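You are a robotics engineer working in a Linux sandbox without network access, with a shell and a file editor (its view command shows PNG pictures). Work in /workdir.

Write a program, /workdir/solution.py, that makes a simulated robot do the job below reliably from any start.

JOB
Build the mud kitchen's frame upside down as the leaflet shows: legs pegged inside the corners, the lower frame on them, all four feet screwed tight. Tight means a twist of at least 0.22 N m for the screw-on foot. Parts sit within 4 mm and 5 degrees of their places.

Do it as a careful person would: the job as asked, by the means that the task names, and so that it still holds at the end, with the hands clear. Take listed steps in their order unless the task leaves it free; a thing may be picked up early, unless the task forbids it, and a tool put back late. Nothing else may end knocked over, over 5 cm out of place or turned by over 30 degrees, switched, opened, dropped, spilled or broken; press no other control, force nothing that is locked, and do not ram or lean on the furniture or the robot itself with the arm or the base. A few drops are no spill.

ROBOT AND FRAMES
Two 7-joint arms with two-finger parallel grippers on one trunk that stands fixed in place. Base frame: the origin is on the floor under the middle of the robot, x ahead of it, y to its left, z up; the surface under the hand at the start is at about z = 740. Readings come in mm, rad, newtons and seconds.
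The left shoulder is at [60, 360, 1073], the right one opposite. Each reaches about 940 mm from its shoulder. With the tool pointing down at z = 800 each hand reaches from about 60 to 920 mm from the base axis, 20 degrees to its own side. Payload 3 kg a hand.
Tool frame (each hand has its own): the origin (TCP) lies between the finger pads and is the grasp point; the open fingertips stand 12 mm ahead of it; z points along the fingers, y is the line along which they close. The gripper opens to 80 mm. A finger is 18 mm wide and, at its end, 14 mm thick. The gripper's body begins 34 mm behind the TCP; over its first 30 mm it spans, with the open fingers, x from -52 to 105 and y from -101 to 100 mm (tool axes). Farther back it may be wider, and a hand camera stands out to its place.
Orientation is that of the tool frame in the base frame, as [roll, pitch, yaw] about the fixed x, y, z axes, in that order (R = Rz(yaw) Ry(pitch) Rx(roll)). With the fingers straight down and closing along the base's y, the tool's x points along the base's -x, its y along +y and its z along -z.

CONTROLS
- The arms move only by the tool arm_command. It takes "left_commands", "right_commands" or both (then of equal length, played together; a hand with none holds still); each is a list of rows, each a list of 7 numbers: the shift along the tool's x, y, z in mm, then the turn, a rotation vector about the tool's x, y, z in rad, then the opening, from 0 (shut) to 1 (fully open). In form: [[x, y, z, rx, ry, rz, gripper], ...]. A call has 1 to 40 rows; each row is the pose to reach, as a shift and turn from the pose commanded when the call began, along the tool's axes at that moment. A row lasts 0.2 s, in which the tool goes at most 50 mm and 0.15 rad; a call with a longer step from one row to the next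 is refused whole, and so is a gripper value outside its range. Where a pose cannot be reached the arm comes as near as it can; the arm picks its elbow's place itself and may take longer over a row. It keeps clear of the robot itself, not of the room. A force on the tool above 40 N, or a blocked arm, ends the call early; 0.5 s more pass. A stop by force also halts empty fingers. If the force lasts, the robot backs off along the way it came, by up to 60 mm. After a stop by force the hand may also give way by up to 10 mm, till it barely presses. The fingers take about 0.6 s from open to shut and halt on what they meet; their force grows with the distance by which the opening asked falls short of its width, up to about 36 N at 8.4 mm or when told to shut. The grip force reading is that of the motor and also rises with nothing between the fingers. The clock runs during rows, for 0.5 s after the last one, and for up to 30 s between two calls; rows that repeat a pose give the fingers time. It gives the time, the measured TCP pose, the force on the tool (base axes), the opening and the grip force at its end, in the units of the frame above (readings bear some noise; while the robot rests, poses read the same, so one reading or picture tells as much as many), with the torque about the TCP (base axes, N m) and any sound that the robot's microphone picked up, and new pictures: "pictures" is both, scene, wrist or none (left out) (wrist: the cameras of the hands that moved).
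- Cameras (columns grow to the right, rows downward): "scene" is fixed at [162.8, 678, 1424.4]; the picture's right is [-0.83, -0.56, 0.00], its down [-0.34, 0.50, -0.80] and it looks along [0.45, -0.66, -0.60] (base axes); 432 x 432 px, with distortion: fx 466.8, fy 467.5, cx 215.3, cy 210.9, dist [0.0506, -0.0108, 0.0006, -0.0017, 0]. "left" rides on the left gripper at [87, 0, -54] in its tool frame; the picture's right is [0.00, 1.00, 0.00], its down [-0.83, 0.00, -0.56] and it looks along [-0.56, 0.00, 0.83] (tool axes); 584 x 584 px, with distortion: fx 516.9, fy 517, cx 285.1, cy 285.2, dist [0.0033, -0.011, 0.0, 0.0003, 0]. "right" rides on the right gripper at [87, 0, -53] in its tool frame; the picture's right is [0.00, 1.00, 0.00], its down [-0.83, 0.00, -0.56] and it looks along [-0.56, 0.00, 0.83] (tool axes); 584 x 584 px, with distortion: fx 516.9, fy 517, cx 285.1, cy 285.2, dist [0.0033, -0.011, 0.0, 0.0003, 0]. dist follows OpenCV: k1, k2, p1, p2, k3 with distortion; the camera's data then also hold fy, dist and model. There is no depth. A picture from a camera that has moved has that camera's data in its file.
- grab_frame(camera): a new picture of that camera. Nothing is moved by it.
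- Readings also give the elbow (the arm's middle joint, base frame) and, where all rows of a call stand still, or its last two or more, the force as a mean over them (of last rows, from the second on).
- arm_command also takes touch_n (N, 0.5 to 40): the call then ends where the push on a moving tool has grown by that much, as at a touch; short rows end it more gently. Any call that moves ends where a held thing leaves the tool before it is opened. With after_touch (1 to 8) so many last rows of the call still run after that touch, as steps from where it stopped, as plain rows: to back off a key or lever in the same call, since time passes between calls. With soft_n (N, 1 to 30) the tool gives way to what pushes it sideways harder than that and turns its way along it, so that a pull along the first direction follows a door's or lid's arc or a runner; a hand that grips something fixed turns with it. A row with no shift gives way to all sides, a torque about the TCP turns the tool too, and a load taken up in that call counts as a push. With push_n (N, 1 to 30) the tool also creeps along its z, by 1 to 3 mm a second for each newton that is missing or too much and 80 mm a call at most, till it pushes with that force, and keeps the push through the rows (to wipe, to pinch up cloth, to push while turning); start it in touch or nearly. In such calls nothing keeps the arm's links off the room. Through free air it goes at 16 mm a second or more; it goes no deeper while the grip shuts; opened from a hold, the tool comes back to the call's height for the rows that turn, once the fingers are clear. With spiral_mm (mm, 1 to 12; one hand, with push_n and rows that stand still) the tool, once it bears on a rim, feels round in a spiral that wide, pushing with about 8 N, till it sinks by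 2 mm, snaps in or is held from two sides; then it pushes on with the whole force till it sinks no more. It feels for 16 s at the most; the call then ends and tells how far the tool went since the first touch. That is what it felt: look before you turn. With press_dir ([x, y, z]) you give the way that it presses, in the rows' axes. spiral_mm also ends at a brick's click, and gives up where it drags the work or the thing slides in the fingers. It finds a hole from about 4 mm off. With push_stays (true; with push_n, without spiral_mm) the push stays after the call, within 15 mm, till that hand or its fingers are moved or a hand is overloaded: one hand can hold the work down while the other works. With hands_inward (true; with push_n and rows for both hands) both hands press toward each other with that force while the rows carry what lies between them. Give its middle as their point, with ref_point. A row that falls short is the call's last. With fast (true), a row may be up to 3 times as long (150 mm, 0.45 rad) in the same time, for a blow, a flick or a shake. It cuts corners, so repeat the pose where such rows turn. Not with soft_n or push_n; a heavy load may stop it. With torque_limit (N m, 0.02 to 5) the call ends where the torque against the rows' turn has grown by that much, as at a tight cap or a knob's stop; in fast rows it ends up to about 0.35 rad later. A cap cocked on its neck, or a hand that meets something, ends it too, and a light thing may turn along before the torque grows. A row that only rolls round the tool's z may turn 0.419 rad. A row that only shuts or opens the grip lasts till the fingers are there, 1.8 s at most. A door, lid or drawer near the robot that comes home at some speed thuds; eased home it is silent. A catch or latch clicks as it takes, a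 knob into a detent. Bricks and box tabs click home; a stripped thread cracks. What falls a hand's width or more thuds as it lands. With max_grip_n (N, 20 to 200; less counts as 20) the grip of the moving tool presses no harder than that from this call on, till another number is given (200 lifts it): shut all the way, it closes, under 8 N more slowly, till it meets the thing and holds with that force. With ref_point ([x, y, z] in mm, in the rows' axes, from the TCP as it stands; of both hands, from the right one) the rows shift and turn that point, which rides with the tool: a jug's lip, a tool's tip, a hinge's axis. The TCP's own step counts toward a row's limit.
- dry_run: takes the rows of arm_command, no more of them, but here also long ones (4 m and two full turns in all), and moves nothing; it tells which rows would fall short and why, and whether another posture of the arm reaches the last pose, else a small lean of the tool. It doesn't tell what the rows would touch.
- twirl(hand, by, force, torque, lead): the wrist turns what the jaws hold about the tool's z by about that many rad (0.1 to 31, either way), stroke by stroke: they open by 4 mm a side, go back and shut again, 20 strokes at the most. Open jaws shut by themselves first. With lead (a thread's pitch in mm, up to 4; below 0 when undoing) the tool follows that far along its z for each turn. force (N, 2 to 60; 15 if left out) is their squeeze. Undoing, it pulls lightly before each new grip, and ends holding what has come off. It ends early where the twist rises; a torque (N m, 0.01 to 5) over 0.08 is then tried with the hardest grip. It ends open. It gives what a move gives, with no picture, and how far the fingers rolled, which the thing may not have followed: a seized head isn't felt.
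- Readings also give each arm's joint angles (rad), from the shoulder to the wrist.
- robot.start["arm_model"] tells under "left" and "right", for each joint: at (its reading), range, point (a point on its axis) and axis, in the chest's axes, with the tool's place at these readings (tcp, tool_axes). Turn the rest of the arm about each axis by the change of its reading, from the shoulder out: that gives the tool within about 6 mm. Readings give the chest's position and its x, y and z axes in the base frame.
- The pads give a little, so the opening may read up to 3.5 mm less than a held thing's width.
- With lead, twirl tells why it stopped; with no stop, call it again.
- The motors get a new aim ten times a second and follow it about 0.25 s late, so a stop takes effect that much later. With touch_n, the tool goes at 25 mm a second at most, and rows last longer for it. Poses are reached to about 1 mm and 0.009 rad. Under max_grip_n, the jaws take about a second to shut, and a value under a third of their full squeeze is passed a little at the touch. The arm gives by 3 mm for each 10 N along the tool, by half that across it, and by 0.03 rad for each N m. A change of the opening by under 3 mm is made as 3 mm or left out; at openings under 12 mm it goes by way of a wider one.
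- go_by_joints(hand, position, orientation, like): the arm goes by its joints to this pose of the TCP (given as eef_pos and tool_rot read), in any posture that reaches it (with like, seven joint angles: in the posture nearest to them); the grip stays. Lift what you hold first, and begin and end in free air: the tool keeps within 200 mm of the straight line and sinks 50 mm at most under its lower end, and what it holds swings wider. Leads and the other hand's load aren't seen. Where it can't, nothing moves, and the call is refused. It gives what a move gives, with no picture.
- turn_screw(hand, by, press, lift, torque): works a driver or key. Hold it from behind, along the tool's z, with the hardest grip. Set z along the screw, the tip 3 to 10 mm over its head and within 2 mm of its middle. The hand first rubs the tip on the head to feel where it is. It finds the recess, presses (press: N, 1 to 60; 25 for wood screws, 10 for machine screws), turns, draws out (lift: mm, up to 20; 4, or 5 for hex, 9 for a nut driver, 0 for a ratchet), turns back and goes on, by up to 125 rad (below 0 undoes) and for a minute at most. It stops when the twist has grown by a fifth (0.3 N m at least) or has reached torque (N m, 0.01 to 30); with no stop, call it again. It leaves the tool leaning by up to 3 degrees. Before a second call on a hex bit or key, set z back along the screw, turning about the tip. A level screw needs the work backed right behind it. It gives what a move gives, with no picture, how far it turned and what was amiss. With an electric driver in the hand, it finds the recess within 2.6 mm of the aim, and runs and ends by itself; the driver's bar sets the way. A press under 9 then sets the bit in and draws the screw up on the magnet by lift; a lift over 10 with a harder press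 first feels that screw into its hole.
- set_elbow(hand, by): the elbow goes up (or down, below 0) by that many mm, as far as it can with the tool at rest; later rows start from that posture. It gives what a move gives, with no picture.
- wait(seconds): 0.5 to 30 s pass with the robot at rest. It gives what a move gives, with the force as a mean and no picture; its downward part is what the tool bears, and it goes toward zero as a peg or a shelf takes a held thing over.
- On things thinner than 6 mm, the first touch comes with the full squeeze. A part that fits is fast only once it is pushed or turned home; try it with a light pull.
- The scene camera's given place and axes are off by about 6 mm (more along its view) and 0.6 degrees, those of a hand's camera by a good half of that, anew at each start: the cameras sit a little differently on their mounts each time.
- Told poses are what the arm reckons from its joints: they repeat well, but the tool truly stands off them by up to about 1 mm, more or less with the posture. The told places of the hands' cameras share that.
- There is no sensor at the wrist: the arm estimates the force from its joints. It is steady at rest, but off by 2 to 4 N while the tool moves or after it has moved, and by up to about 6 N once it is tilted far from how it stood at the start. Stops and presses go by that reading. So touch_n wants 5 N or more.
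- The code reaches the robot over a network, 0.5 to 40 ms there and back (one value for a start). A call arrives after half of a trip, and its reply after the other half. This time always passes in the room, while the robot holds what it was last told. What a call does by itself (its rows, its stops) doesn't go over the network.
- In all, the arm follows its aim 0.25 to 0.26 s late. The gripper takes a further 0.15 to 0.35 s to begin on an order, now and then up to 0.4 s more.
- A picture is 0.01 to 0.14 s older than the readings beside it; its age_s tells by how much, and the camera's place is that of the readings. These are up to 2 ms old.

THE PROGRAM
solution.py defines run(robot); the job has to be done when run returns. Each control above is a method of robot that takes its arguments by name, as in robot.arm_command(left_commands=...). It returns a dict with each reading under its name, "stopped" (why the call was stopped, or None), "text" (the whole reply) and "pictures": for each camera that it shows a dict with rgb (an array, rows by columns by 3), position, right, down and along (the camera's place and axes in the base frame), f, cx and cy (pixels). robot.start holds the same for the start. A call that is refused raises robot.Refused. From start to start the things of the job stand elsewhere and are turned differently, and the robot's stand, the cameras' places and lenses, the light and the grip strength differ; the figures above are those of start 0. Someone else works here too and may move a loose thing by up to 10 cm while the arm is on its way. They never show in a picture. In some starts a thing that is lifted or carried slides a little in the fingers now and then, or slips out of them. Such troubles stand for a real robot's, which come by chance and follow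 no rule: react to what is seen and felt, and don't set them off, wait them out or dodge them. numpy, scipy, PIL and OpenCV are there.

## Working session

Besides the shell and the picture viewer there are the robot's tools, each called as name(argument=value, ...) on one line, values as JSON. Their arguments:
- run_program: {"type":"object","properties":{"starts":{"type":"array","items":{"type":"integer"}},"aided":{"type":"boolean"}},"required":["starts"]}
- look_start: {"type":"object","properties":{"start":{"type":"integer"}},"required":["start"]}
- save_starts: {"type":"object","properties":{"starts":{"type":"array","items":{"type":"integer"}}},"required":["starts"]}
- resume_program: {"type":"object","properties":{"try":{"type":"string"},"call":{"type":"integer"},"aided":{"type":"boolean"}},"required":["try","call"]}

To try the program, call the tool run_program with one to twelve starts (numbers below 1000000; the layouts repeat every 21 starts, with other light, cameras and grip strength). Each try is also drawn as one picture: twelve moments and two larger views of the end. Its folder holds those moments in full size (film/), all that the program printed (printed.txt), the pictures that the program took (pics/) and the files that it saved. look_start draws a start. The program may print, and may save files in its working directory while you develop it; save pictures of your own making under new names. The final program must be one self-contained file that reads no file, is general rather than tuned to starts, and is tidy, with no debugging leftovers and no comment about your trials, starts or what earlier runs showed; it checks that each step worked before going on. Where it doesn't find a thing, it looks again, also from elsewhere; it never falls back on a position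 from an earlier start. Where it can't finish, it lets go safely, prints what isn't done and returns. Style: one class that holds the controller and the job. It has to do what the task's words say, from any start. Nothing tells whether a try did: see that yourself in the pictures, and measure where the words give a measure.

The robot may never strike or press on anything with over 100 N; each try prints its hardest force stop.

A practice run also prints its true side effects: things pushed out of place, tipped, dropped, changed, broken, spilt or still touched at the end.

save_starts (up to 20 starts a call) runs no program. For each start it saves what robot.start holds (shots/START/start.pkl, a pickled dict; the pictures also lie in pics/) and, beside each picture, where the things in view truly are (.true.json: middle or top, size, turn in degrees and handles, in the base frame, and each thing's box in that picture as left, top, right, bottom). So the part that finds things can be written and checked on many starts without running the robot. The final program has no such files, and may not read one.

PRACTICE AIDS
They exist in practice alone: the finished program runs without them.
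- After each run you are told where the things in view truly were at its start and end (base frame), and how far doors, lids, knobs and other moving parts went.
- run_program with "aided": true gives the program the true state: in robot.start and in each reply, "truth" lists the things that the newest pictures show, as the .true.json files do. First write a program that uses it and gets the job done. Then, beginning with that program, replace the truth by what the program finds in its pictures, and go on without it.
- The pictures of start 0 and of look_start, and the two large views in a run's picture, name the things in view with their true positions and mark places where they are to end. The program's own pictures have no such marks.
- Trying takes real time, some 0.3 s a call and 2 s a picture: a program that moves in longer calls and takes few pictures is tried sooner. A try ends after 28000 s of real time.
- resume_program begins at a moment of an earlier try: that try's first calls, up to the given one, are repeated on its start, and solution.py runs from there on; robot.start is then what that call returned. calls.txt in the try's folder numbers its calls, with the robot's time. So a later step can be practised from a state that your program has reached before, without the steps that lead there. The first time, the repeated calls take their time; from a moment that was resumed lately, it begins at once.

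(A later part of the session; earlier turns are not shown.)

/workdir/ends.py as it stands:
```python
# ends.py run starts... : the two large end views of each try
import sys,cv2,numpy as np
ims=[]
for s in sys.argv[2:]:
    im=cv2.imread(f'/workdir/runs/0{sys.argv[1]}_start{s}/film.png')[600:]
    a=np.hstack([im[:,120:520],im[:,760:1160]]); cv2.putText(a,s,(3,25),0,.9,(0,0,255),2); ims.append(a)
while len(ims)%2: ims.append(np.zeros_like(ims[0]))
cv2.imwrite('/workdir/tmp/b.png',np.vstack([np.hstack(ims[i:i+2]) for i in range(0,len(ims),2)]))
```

View /workdir/tmp/b.png

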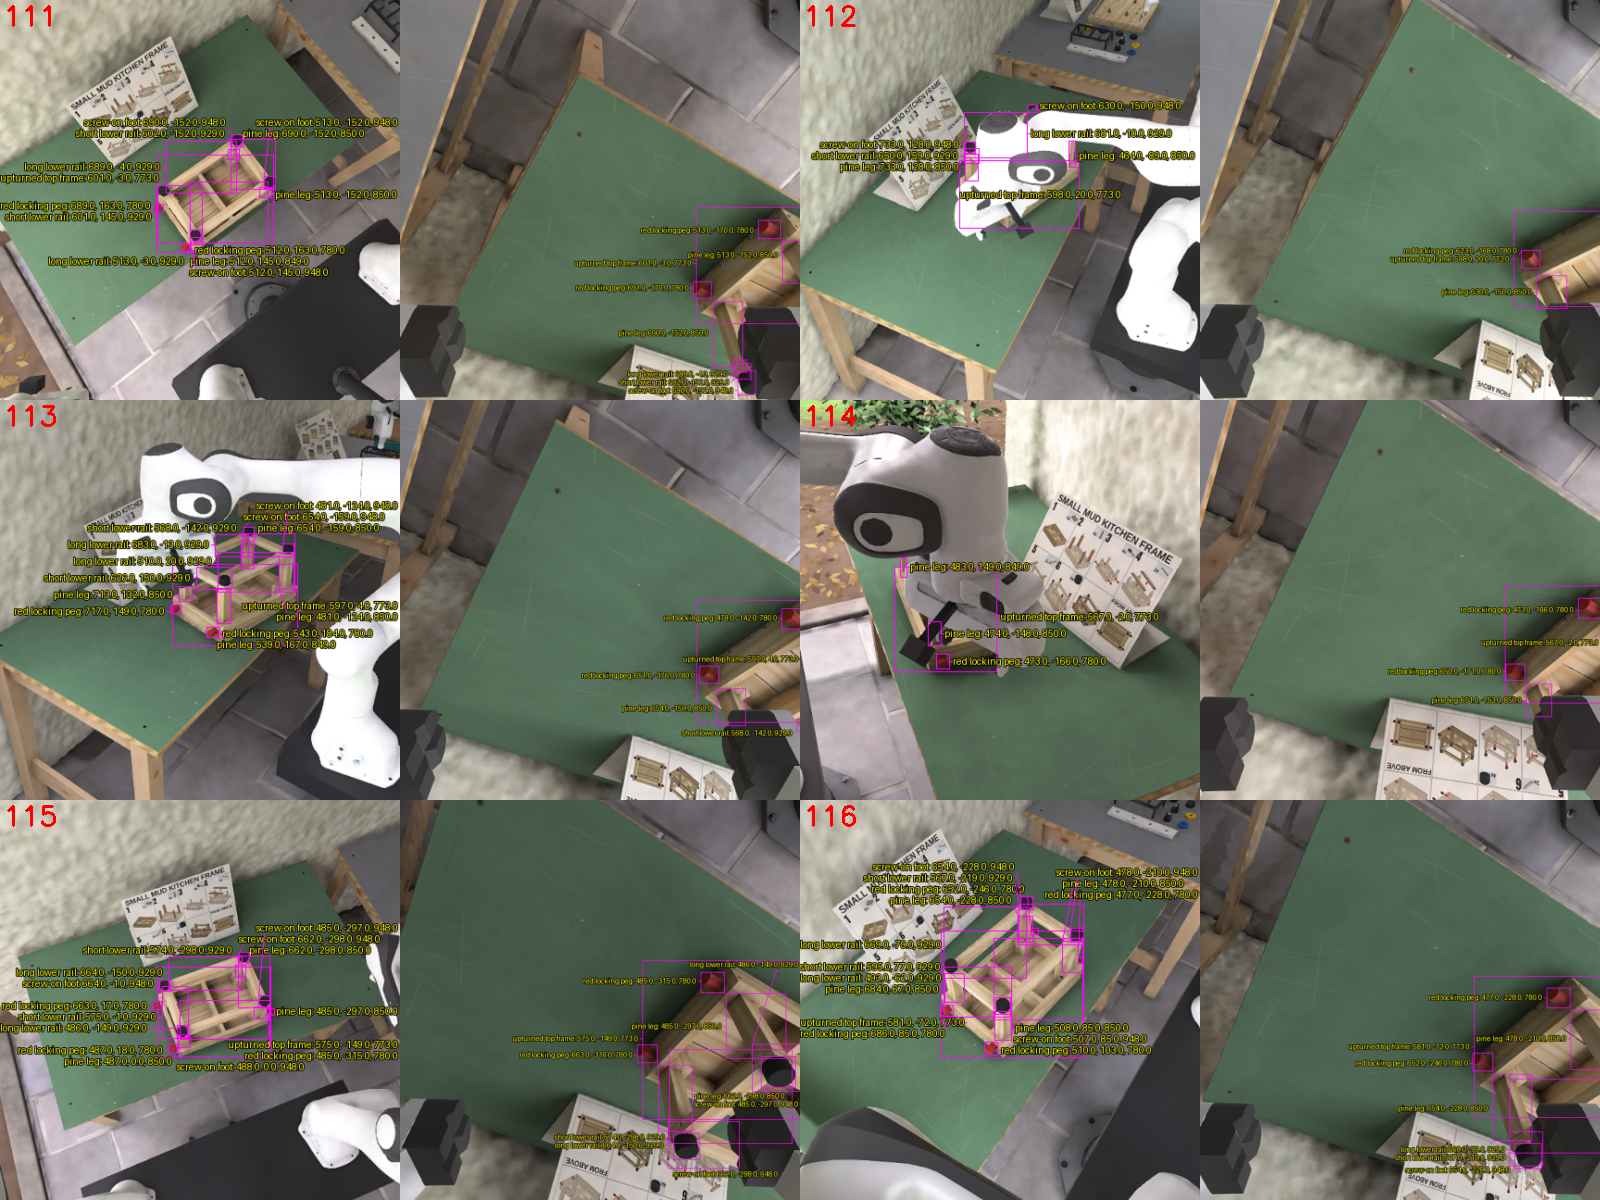

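```bash
cd /workdir && python3 ends.py 52 117 118 119 120 109 110 && cat pick.py && for s in 112 114 117 119; do echo == $s; tail -n 12 runs/052_start$s/printed.txt; ls runs/052_start$s/film; ls runs/052_start$s/pics | grep png | tail -n 12 | tr '\n' ' '; echo; done
```

```text
# pick.py run size n... : montage of chosen pictures
import sys,glob,cv2,numpy as np
k=int(sys.argv[2]); ims=[]
for n in sys.argv[3:]:
    f=glob.glob(f'/workdir/runs/0{sys.argv[1]}/pics/{int(n):03d}_*.png')[0]
    im=cv2.resize(cv2.imread(f),(k,k),interpolation=cv2.INTER_AREA); cv2.putText(im,f.split('/')[-1][:-4],(3,15),0,.5,(0,255,255),1); ims.append(im)
c=1500//k
while len(ims)%c: ims.append(np.zeros_like(ims[0]))
cv2.imwrite('/workdir/tmp/a.png',np.vstack([np.hstack(ims[i:i+c]) for i in range(0,len(ims),c)]))
== 112
setback: the long rail isn't between the fingers as it should be
setback: the fingers met something on the way to the foot
setback: the fingers met something on the way to the foot
done
00_0s.png
01_36s.png
02_102s.png
03_144s.png
04_204s.png
05_291s.png
06_457s.png
07_649s.png
08_843s.png
09_1010s.png
10_1210s.png
11_1401s.png
887_left.png 889_left.png 891_left.png 893_left.png 895_right.png 897_right.png 899_right.png 901_right.png 903_right.png 905_right.png 907_right.png 909_right.png 
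== 114
done
00_0s.png
01_40s.png
02_103s.png
03_152s.png
04_213s.png
05_293s.png
06_365s.png
07_503s.png
08_690s.png
09_851s.png
10_1013s.png
11_1143s.png
737_left.png 739_left.png 741_left.png 743_left.png 745_right.png 747_right.png 749_right.png 751_right.png 753_right.png 756_right.png 758_right.png 760_right.png 
== 117
done
00_0s.png
01_40s.png
02_105s.png
03_133s.png
04_192s.png
05_272s.png
06_380s.png
07_527s.png
08_744s.png
09_879s.png
10_1026s.png
11_1188s.png
731_left.png 733_left.png 735_left.png 737_left.png 739_right.png 741_right.png 743_right.png 745_right.png 748_right.png 750_right.png 752_right.png 754_right.png 
== 119
done
00_0s.png
01_38s.png
02_112s.png
03_141s.png
04_202s.png
05_288s.png
06_404s.png
07_561s.png
08_770s.png
09_900s.png
10_1076s.png
11_1214s.png
781_left.png 783_left.png 785_left.png 787_left.png 789_right.png 791_right.png 793_right.png 795_right.png 798_right.png 800_right.png 802_right.png 804_right.png 
```

View /workdir/tmp/b.png

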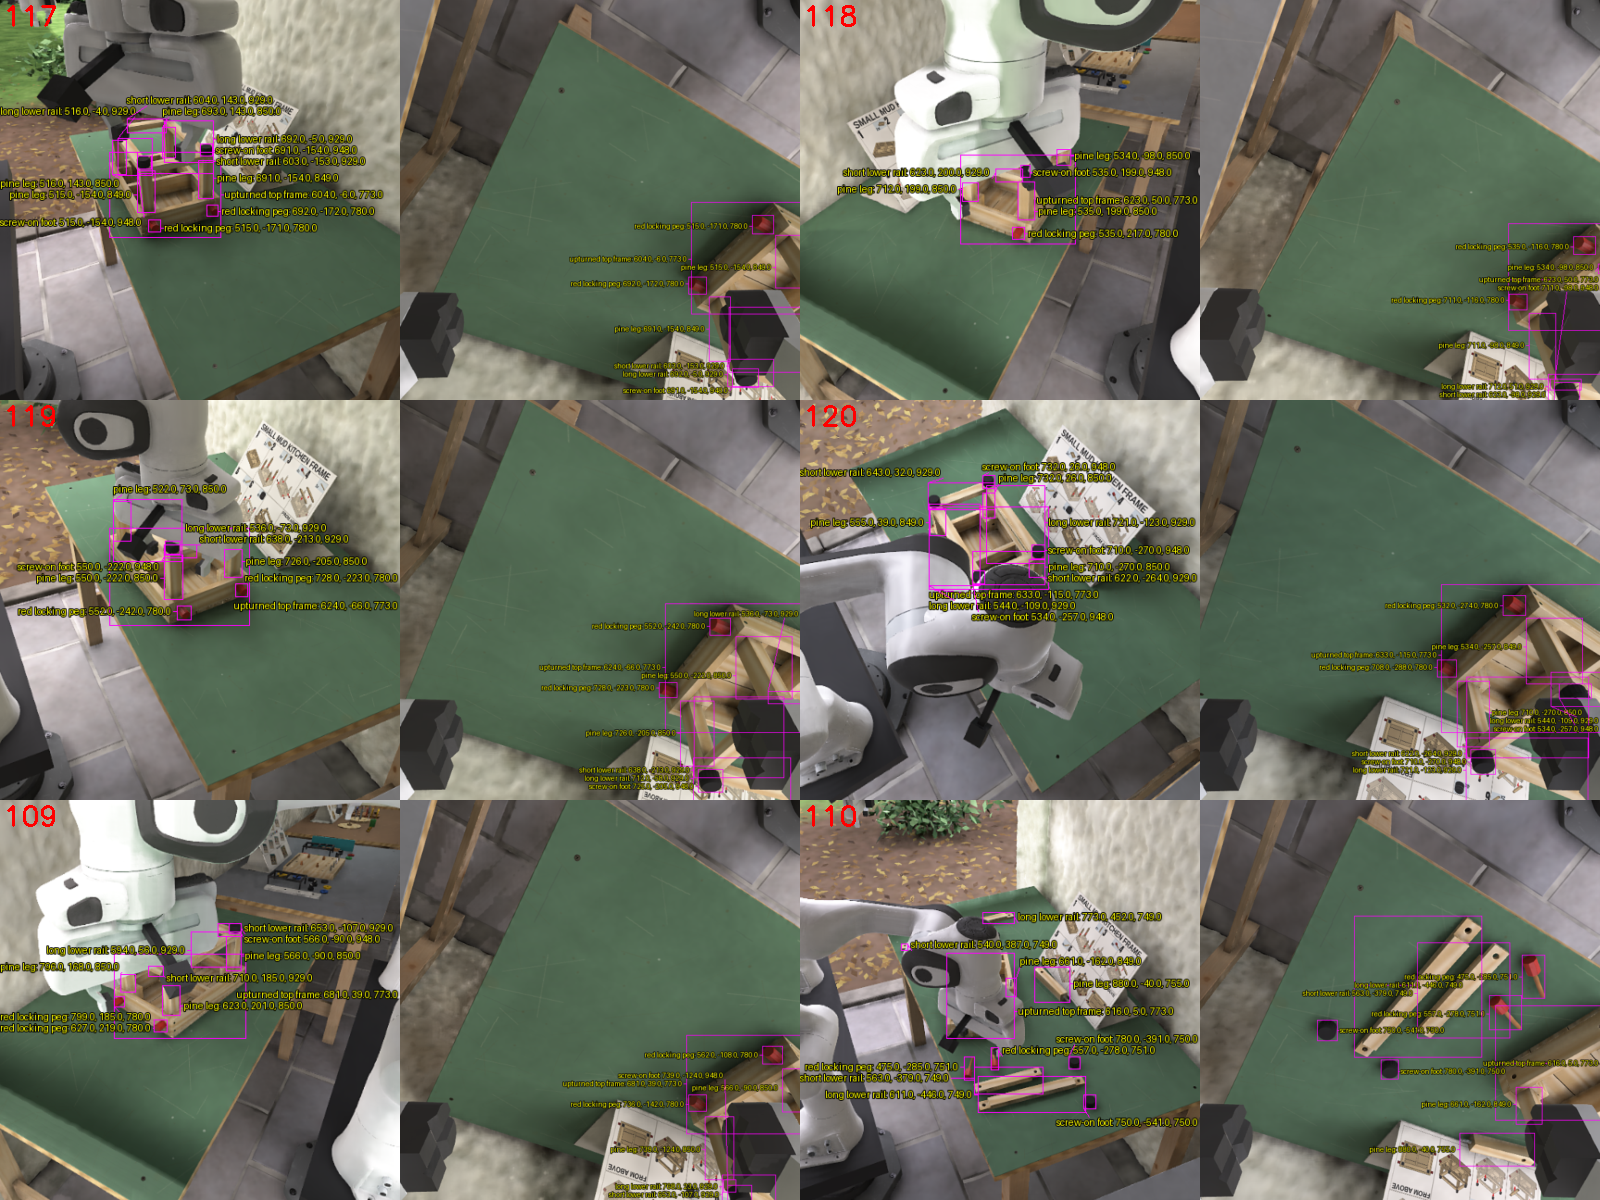

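```bash
cd /workdir && cat > lastpics.py <<'EOF'
import sys,glob,cv2,numpy as np,os
rows=[]
n=int(sys.argv[2]); k=1600//n
for s in sys.argv[3:]:
    fs=sorted(glob.glob(f'/workdir/runs/0{sys.argv[1]}_start{s}/pics/*.png'),key=lambda f:int(os.path.basename(f).split('_')[0]))[-n:]
    ims=[]
    for f in fs:
        im=cv2.resize(cv2.imread(f),(k,k),interpolation=cv2.INTER_AREA); cv2.putText(im,s+' '+os.path.basename(f)[:-4],(3,15),0,.5,(0,255,255),1); ims.append(im)
    rows.append(np.hstack(ims))
cv2.imwrite('/workdir/tmp/a.png',np.vstack(rows))
EOF
python3 lastpics.py 52 5 112 114 117 118 119 && sed -n '/def run/,$p' src/70_run.py | head -120
```

```text
(no output)
```

View /workdir/tmp/a.png

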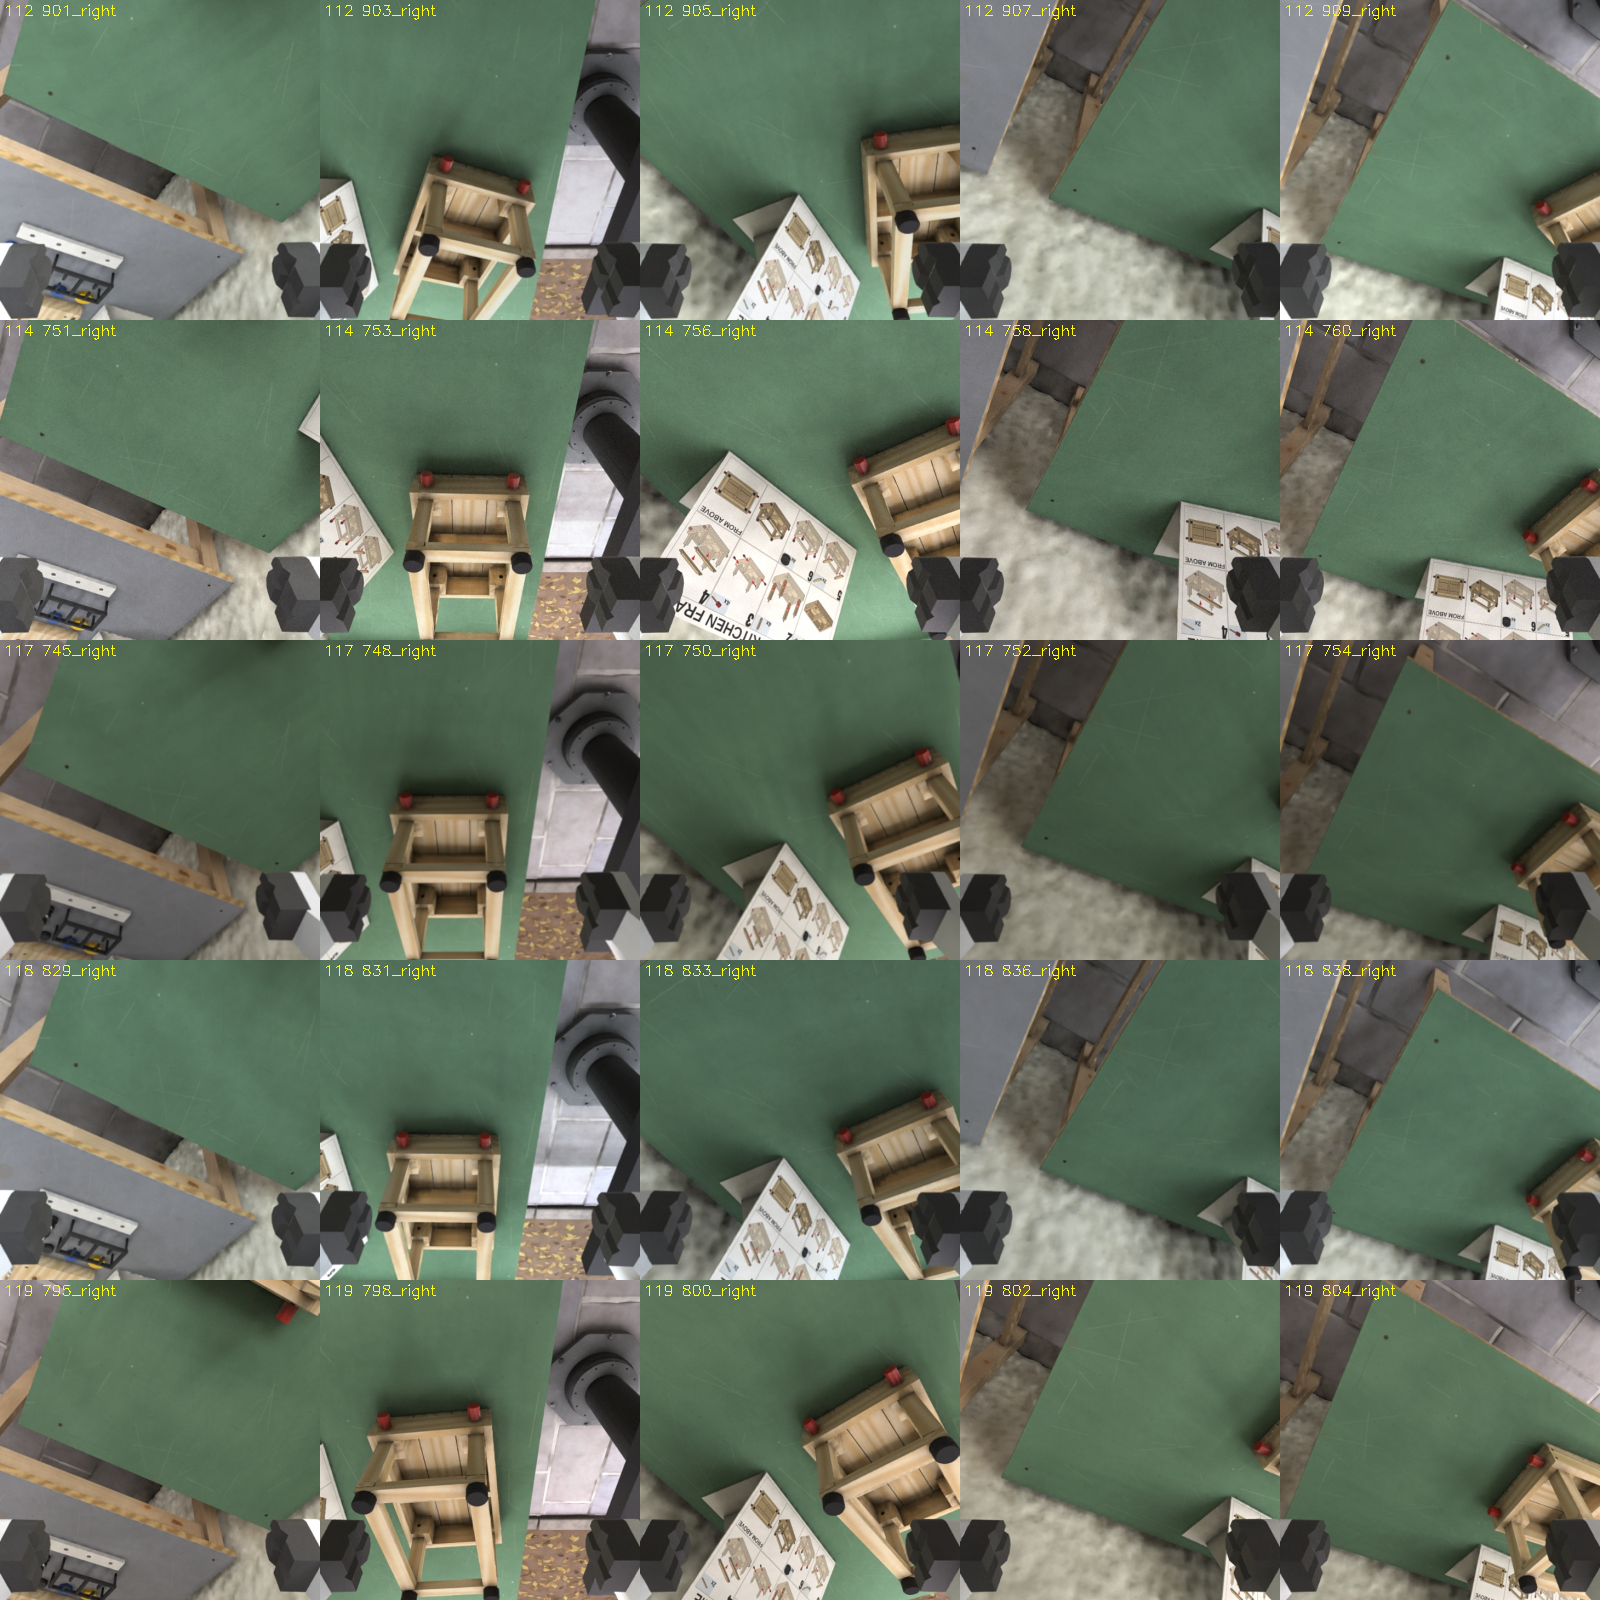

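```bash
cd /workdir && cat > lastpics.py <<'EOF'
import sys,glob,cv2,numpy as np,os
ims=[]
for s in sys.argv[2:]:
    for side in ('left','right'):
        fs=sorted(glob.glob(f'/workdir/runs/0{sys.argv[1]}_start{s}/pics/*_{side}.png'),key=lambda f:int(os.path.basename(f).split('_')[0]))
        f=fs[-4]
        im=cv2.resize(cv2.imread(f)[200:,100:484],(320,320),interpolation=cv2.INTER_AREA); cv2.putText(im,s+' '+os.path.basename(f)[:-4],(3,15),0,.5,(0,255,255),1); ims.append(im)
while len(ims)%6: ims.append(np.zeros_like(ims[0]))
cv2.imwrite('/workdir/tmp/a.png',np.vstack([np.hstack(ims[i:i+6]) for i in range(0,len(ims),6)]))
EOF
python3 lastpics.py 52 109 111 112 113 114 115 116 117 118 119 120; cat src/70_run.py | head -150
```

```text
    def build(self):
        """Works step by step. It looks the table over at first, after each setback and at the end."""
        unsure, stalls = True, 0
        for _ in range(MOST_STEPS):
            try:
                if unsure:
                    self.free_hands()
                    self.survey()
                self.attempt = None
                worked = self.next_step()
                if unsure and not worked:
                    break
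                unsure, stalls = not worked, 0
            except (Setback, self.robot.Refused) as setback:
                print(f'setback: {setback}')
                self.failures.append(self.attempt)
                unsure, stalls = True, stalls + 1
                if len(self.failures) > MOST_SETBACKS or stalls > MOST_STALLS:
                    break
        self.withdraw()

    def withdraw(self):
        """Lets go of all, takes the hands away and tells what isn't done."""
        for _ in range(2):
            with contextlib.suppress(Setback, self.robot.Refused):
                self.free_hands()
                for hand in HANDS:
                    self.go_home(hand)
        left = [f"{count} of {COUNT[kind]} for '{kind}'" for kind in ORDER
                if (count := sum(seat.kind == kind and not seat.done for seat in self.seats))]
        print('not done: ' + ', '.join(left) if left else 'done')
```

View /workdir/tmp/a.png

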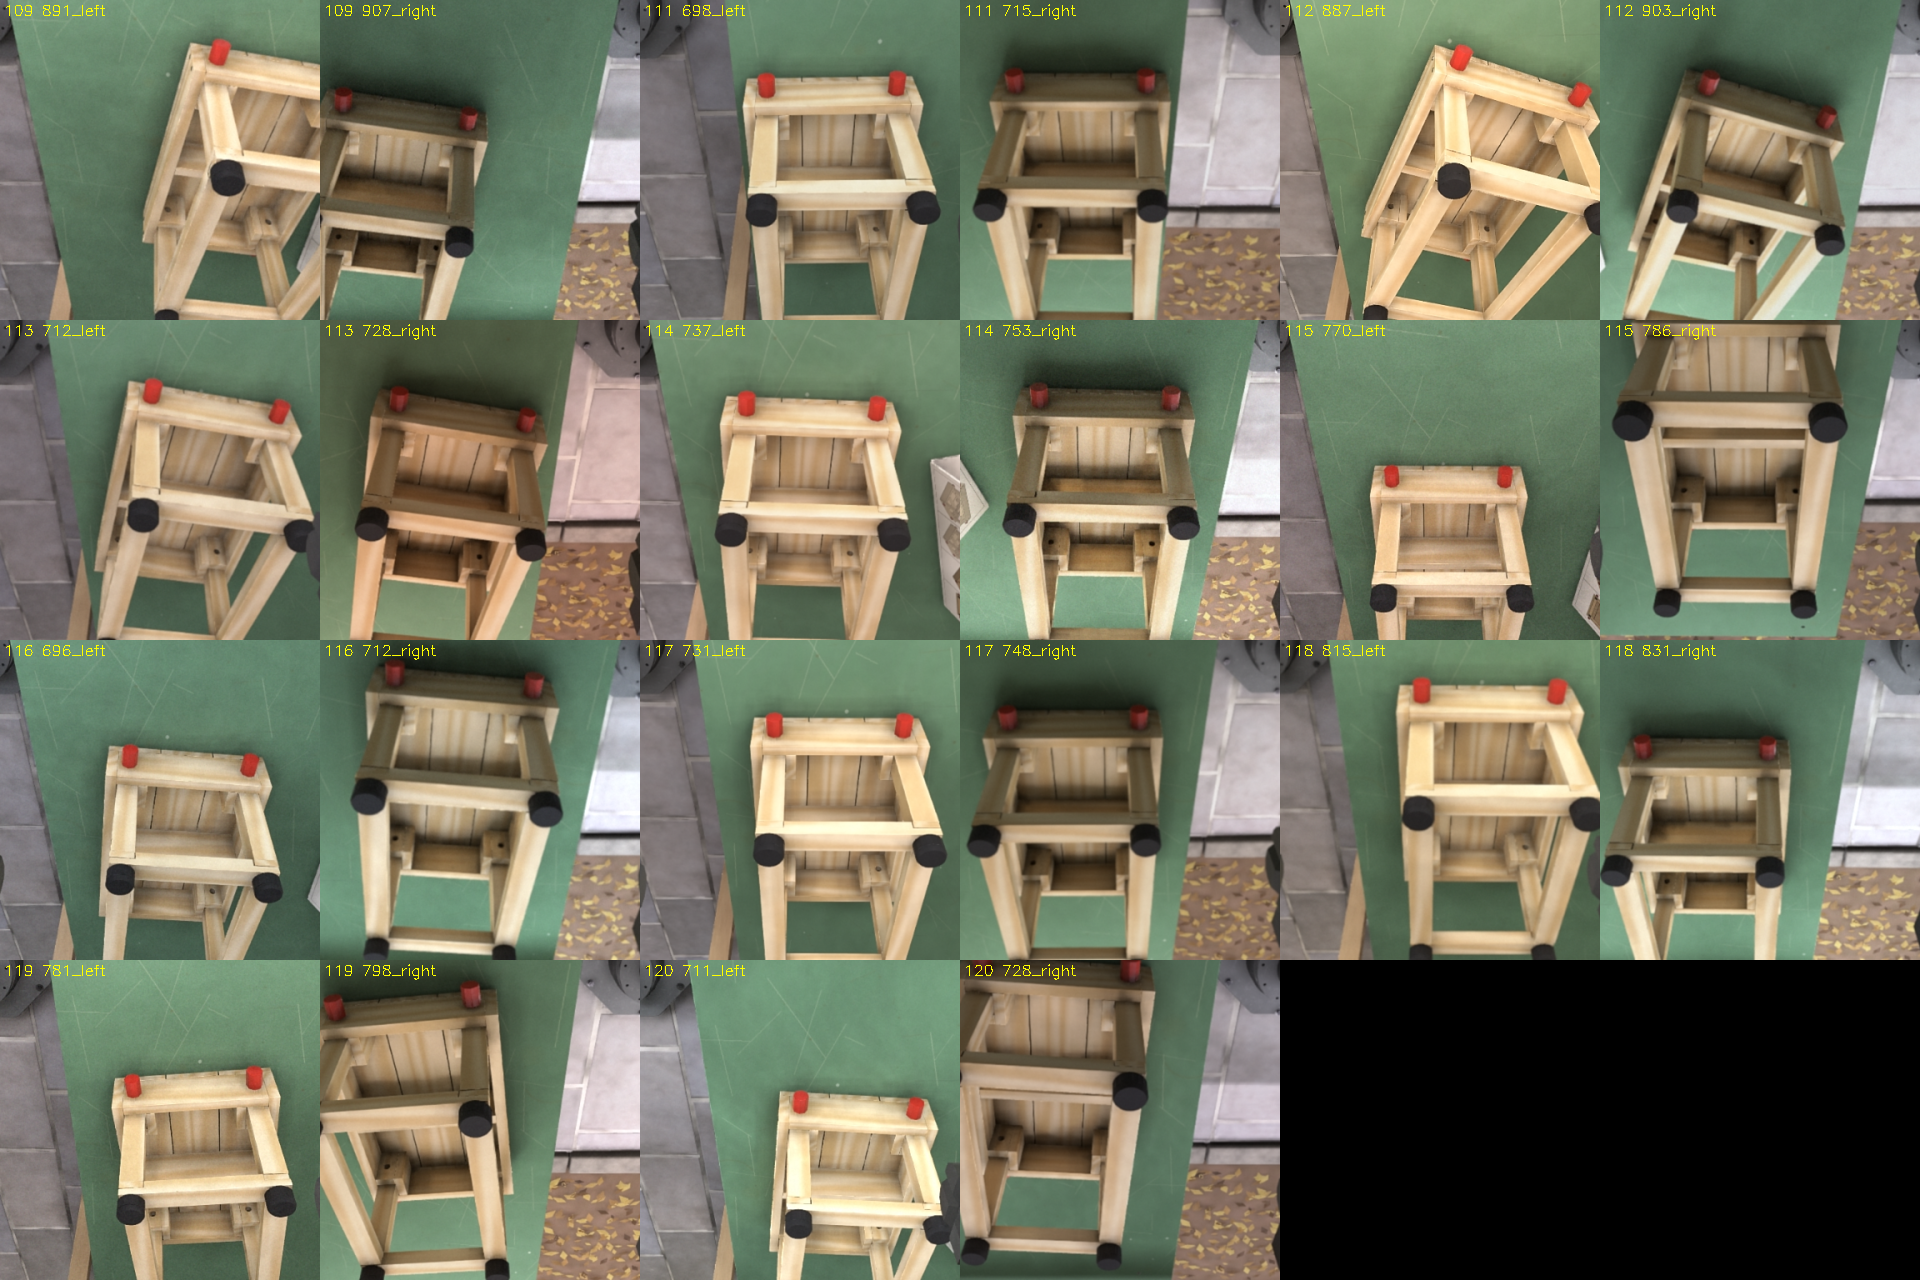

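```bash
cd /workdir && cat runs/052_start109/printed.txt; echo; cat runs/052_start110/printed.txt; echo; head -c 1500 runs/052_start109/calls.txt; echo; grep -n "twirl" runs/052_start109/calls.txt | head -20; grep -n "^class \|^def run\|open(\|imread\|imwrite\|pickle\|truth\|print(" solution.py; grep -n -i "start [0-9]\|trial\|earlier run\|debug\|TODO" solution.py
```

```text
setback: the peg isn't where it was
setback: the peg isn't where it was
setback: the peg isn't where it was
done

setback: the leg isn't between the fingers as it should be
setback: no leg can be taken
setback: no leg can be taken
setback: no leg can be taken
setback: no leg can be taken
setback: no leg can be taken
setback: no leg can be taken
not done: 1 of 4 for 'leg', 4 of 4 for 'peg', 2 of 2 for 'long rail', 2 of 2 for 'short rail', 4 of 4 for 'foot'

1 2.0 s arm_command
2 5.1 s arm_command
3 9.0 s arm_command
4 9.0 s grab_frame
5 11.5 s arm_command
6 11.5 s grab_frame
7 14.4 s arm_command
8 14.4 s grab_frame
9 17.3 s arm_command
10 17.3 s grab_frame
11 22.6 s arm_command
12 22.6 s grab_frame
13 24.1 s arm_command
14 24.1 s grab_frame
15 26.4 s arm_command
16 26.4 s grab_frame
17 29.2 s arm_command
18 29.2 s grab_frame
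19 32.9 s arm_command
20 32.9 s grab_frame
21 34.7 s arm_command
22 34.7 s grab_frame
23 37.2 s arm_command
24 37.2 s grab_frame
25 40.1 s arm_command
26 40.1 s grab_frame
27 45.4 s arm_command
28 45.4 s grab_frame
29 47.6 s arm_command
30 47.6 s grab_frame
31 49.9 s arm_command
32 49.9 s grab_frame
33 52.6 s arm_command
34 52.6 s grab_frame
35 86.5 s arm_command
36 86.5 s grab_frame
37 87.7 s arm_command
38 89.4 s arm_command
39 90.8 s arm_command
40 92.4 s arm_command
41 93.5 s arm_command
42 93.5 s grab_frame
43 96.5 s arm_command
44 96.5 s grab_frame
45 98.7 s arm_command
46 99.8 s arm_command
47 100.9 s arm_command
48 102.0 s arm_command
49 102.0 s grab_frame
50 106.4 s arm_command
51 109.0 s go_by_joints
52 112.6 s arm_command
53 112.6 s grab_frame
54 114.4 s arm_command
55 115.3 s arm_command
56 116.6 s arm_command
57 118.3 s arm_command
58 119.4 s arm_command
59 119.4 s grab_frame
60 121.0 s arm_command
61 121.0 s grab_frame
62 123.2 s arm_command
63 124.3 s arm_command
64 125.4 s arm_command
65 126.3 s arm_command
66 126.3 s grab_frame
67 130.3 s arm_command
68 135.4 s arm_command
69 135.4 s grab_fr
583:583 893.2 s twirl
657:657 1031.0 s twirl
730:730 1165.2 s twirl
792:792 1287.1 s twirl
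38:class Record(SimpleNamespace):
268:class Setback(Exception):
327:class Builder:
2067:                print(f'setback: {setback}')
2083:        print('not done: ' + ', '.join(left) if left else 'done')
2086:def run(robot):
```

```bash
cd /workdir && wc -l src/*.py && grep -n "    def " solution.py | wc -l && sed -n 1,140p solution.py
```

```text
   326 src/00_head.py
   247 src/10_motion.py
   186 src/20_vision.py
   346 src/30_find.py
   376 src/40_plan.py
   253 src/50_handle.py
   317 src/60_job.py
    32 src/70_run.py
  2083 total
157
"""Builds the mud kitchen's frame upside down: legs, pegs, long rails, short rails, feet.

Lengths are in mm and angles in rad. A pose is a place p and a rotation matrix R in the base frame.
Parts are found in the hand cameras' pictures by colour, and measured by fitting their edges.
"""
import contextlib
import functools
import itertools
from types import SimpleNamespace

import cv2
import numpy as np
from scipy import ndimage
from scipy.optimize import linear_sum_assignment
from scipy.spatial.transform import Rotation

HANDS = ('left', 'right')
SENSE = {'left': -1, 'right': 1}
X, Y, Z = np.eye(3)
DOWN = np.diag([-1.0, 1.0, -1.0])
DEG = np.pi / 180
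NOTHING = np.zeros((0, 5, 3))

TABLE = 740.0
FRAME_TOP, FRAME_FLOOR = 66.0, 10.0
SOCKET_X, SOCKET_Y = 148.5, 88.5
LEG_WOOD, LEG_TIP, LEG_HOLE = 170.0, 199.0, 30.0
PEG_HEAD, PEG_SHAFT = 27.3, 56.0
FOOT_HEIGHT, THREAD_PITCH = 20.3, 1.25
RAIL_LEVEL, RAIL_GRIP = 189.0, 61.0
FRAME_LIFT = 32.0
RAIL_HALF = {'long rail': SOCKET_X + 15, 'short rail': SOCKET_Y + 15}

UPPER_ARM, FOREARM, FOREARM_BEND, WRIST_OFFSET, HAND_LENGTH = 326.6, 392.8, 0.2116, 88.0, 207.0
SPANS = 250.0, UPPER_ARM + FOREARM - 8


class Record(SimpleNamespace):
    """Named values. Two records are equal only if they are the same one."""

    __eq__, __ne__, __hash__ = object.__eq__, object.__ne__, object.__hash__


def turn(vector):
    return Rotation.from_rotvec(vector).as_matrix()


def turn_of(R):
    return Rotation.from_matrix(R).as_rotvec()


def unit(v):
    return v / np.maximum(np.linalg.norm(v, axis=-1, keepdims=True), 1e-9)


def wrap(angle, period=2 * np.pi):
    return (angle + period / 2) % period - period / 2


def heading(v):
    return np.arctan2(v[1], v[0])


def first_of(plans):
    return next(filter(None, plans), None)


def points_on(lines):
    """Points spread along each of the lines, which are given by their ends."""
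    return lines[:, :1] + (lines[:, 1:] - lines[:, :1]) * np.linspace(0.1, 0.9, 8)[:, None]


def pose_in(outer, p, R):
    """Poses given in the frame of something, in the base frame."""
    return outer.p + p @ outer.R.T, outer.R @ R


def aim(yaw, tilt=0.0):
    """The tool pointing down, turned by yaw, with its tip swung by tilt away from its camera."""
    return turn(Z * yaw) @ turn(-Y * tilt) @ DOWN


def prism(outline, low, high, axis=2, smooth=False):
    """A convex solid: a counter-clockwise outline drawn out along an axis."""
    outline = np.asarray(outline, float)
    count = len(outline)
    corners = np.vstack([np.c_[outline, np.full(count, end)] for end in (low, high)])
    along = np.roll(outline, -1, 0) - outline
    normals = np.vstack([unit(np.c_[along[:, 1], -along[:, 0], np.zeros(count)]), -Z, Z])
    corners, normals = np.roll(corners, axis + 1, 1), np.roll(normals, axis + 1, 1)
    return Record(corners=corners, normals=normals, offsets=(corners @ normals.T).max(0), smooth=smooth)


def box(xs, ys, zs):
    (x0, x1), (y0, y1) = sorted(xs), sorted(ys)
    return prism([(x0, y0), (x1, y0), (x1, y1), (x0, y1)], *sorted(zs))


def rod(radius, low, high, axis=2, sides=16):
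    angles = (np.arange(sides) + 0.5) * 2 * np.pi / sides
    outline = np.c_[np.cos(angles), np.sin(angles)] * radius / (np.cos(np.pi / sides) if sides < 16 else 0.99)
    return prism(outline, low, high, axis, smooth=sides >= 16)


def depth_in(solids, points):
    """How deep each point lies in the solids; below zero outside them."""
    return np.max([(s.offsets - points @ s.normals.T).min(-1) for s in solids], 0)


def blocks_of(solids):
    """The solids' bounding blocks. A block is 5 rows: its three axes, its middle and its half sizes."""
    bounds = [(s.corners.min(0), s.corners.max(0)) for s in solids]
    return np.array([np.vstack([np.eye(3), (low + high) / 2, (high - low) / 2]) for low, high in bounds])


def blocks_at(blocks, p, R):
    """The blocks carried to one pose or to many."""
    moved = blocks[:, :4] @ np.swapaxes(R, -1, -2)[..., None, :, :]
    moved[..., 3, :] += p[..., None, :]
    return np.concatenate([moved, np.broadcast_to(blocks[:, 4:], moved[..., :1, :].shape)], -2)


def gaps(moving, fixed, far=60.0):
    """For each set of moving blocks, how near it comes to the fixed ones; below zero if they overlap."""
    if len(moving) > 150:
        return np.concatenate([gaps(moving[i:i + 150], fixed, far) for i in range(0, len(moving), 150)])
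    offset = fixed[:, 3] - moving[:, :, None, 3]
    spans = [(np.abs(b[..., :3, :]) * b[..., 4, :, None]).sum(-2) for b in (moving, fixed)]
    i, j, k = np.nonzero((np.abs(offset) - spans[0][:, :, None] - spans[1]).max(-1) < far)
    a, b = moving[i, j], fixed[k]
    crossed = np.cross(a[:, :3, None], b[:, None, :3]).reshape(-1, 9, 3)
    axes = np.concatenate([a[:, :3], b[:, :3], unit(crossed)], 1)
    extent = sum((np.abs(axes @ c[:, :3].transpose(0, 2, 1)) * c[:, None, 4]).sum(2) for c in (a, b))
    apart = np.abs((axes * offset[i, j, k][:, None]).sum(2)) - extent
    apart[np.linalg.norm(axes, axis=2) < 0.5] = -np.inf
    result = np.full(len(moving), far)
    np.minimum.at(result, i, apart.max(1))
    return result
```

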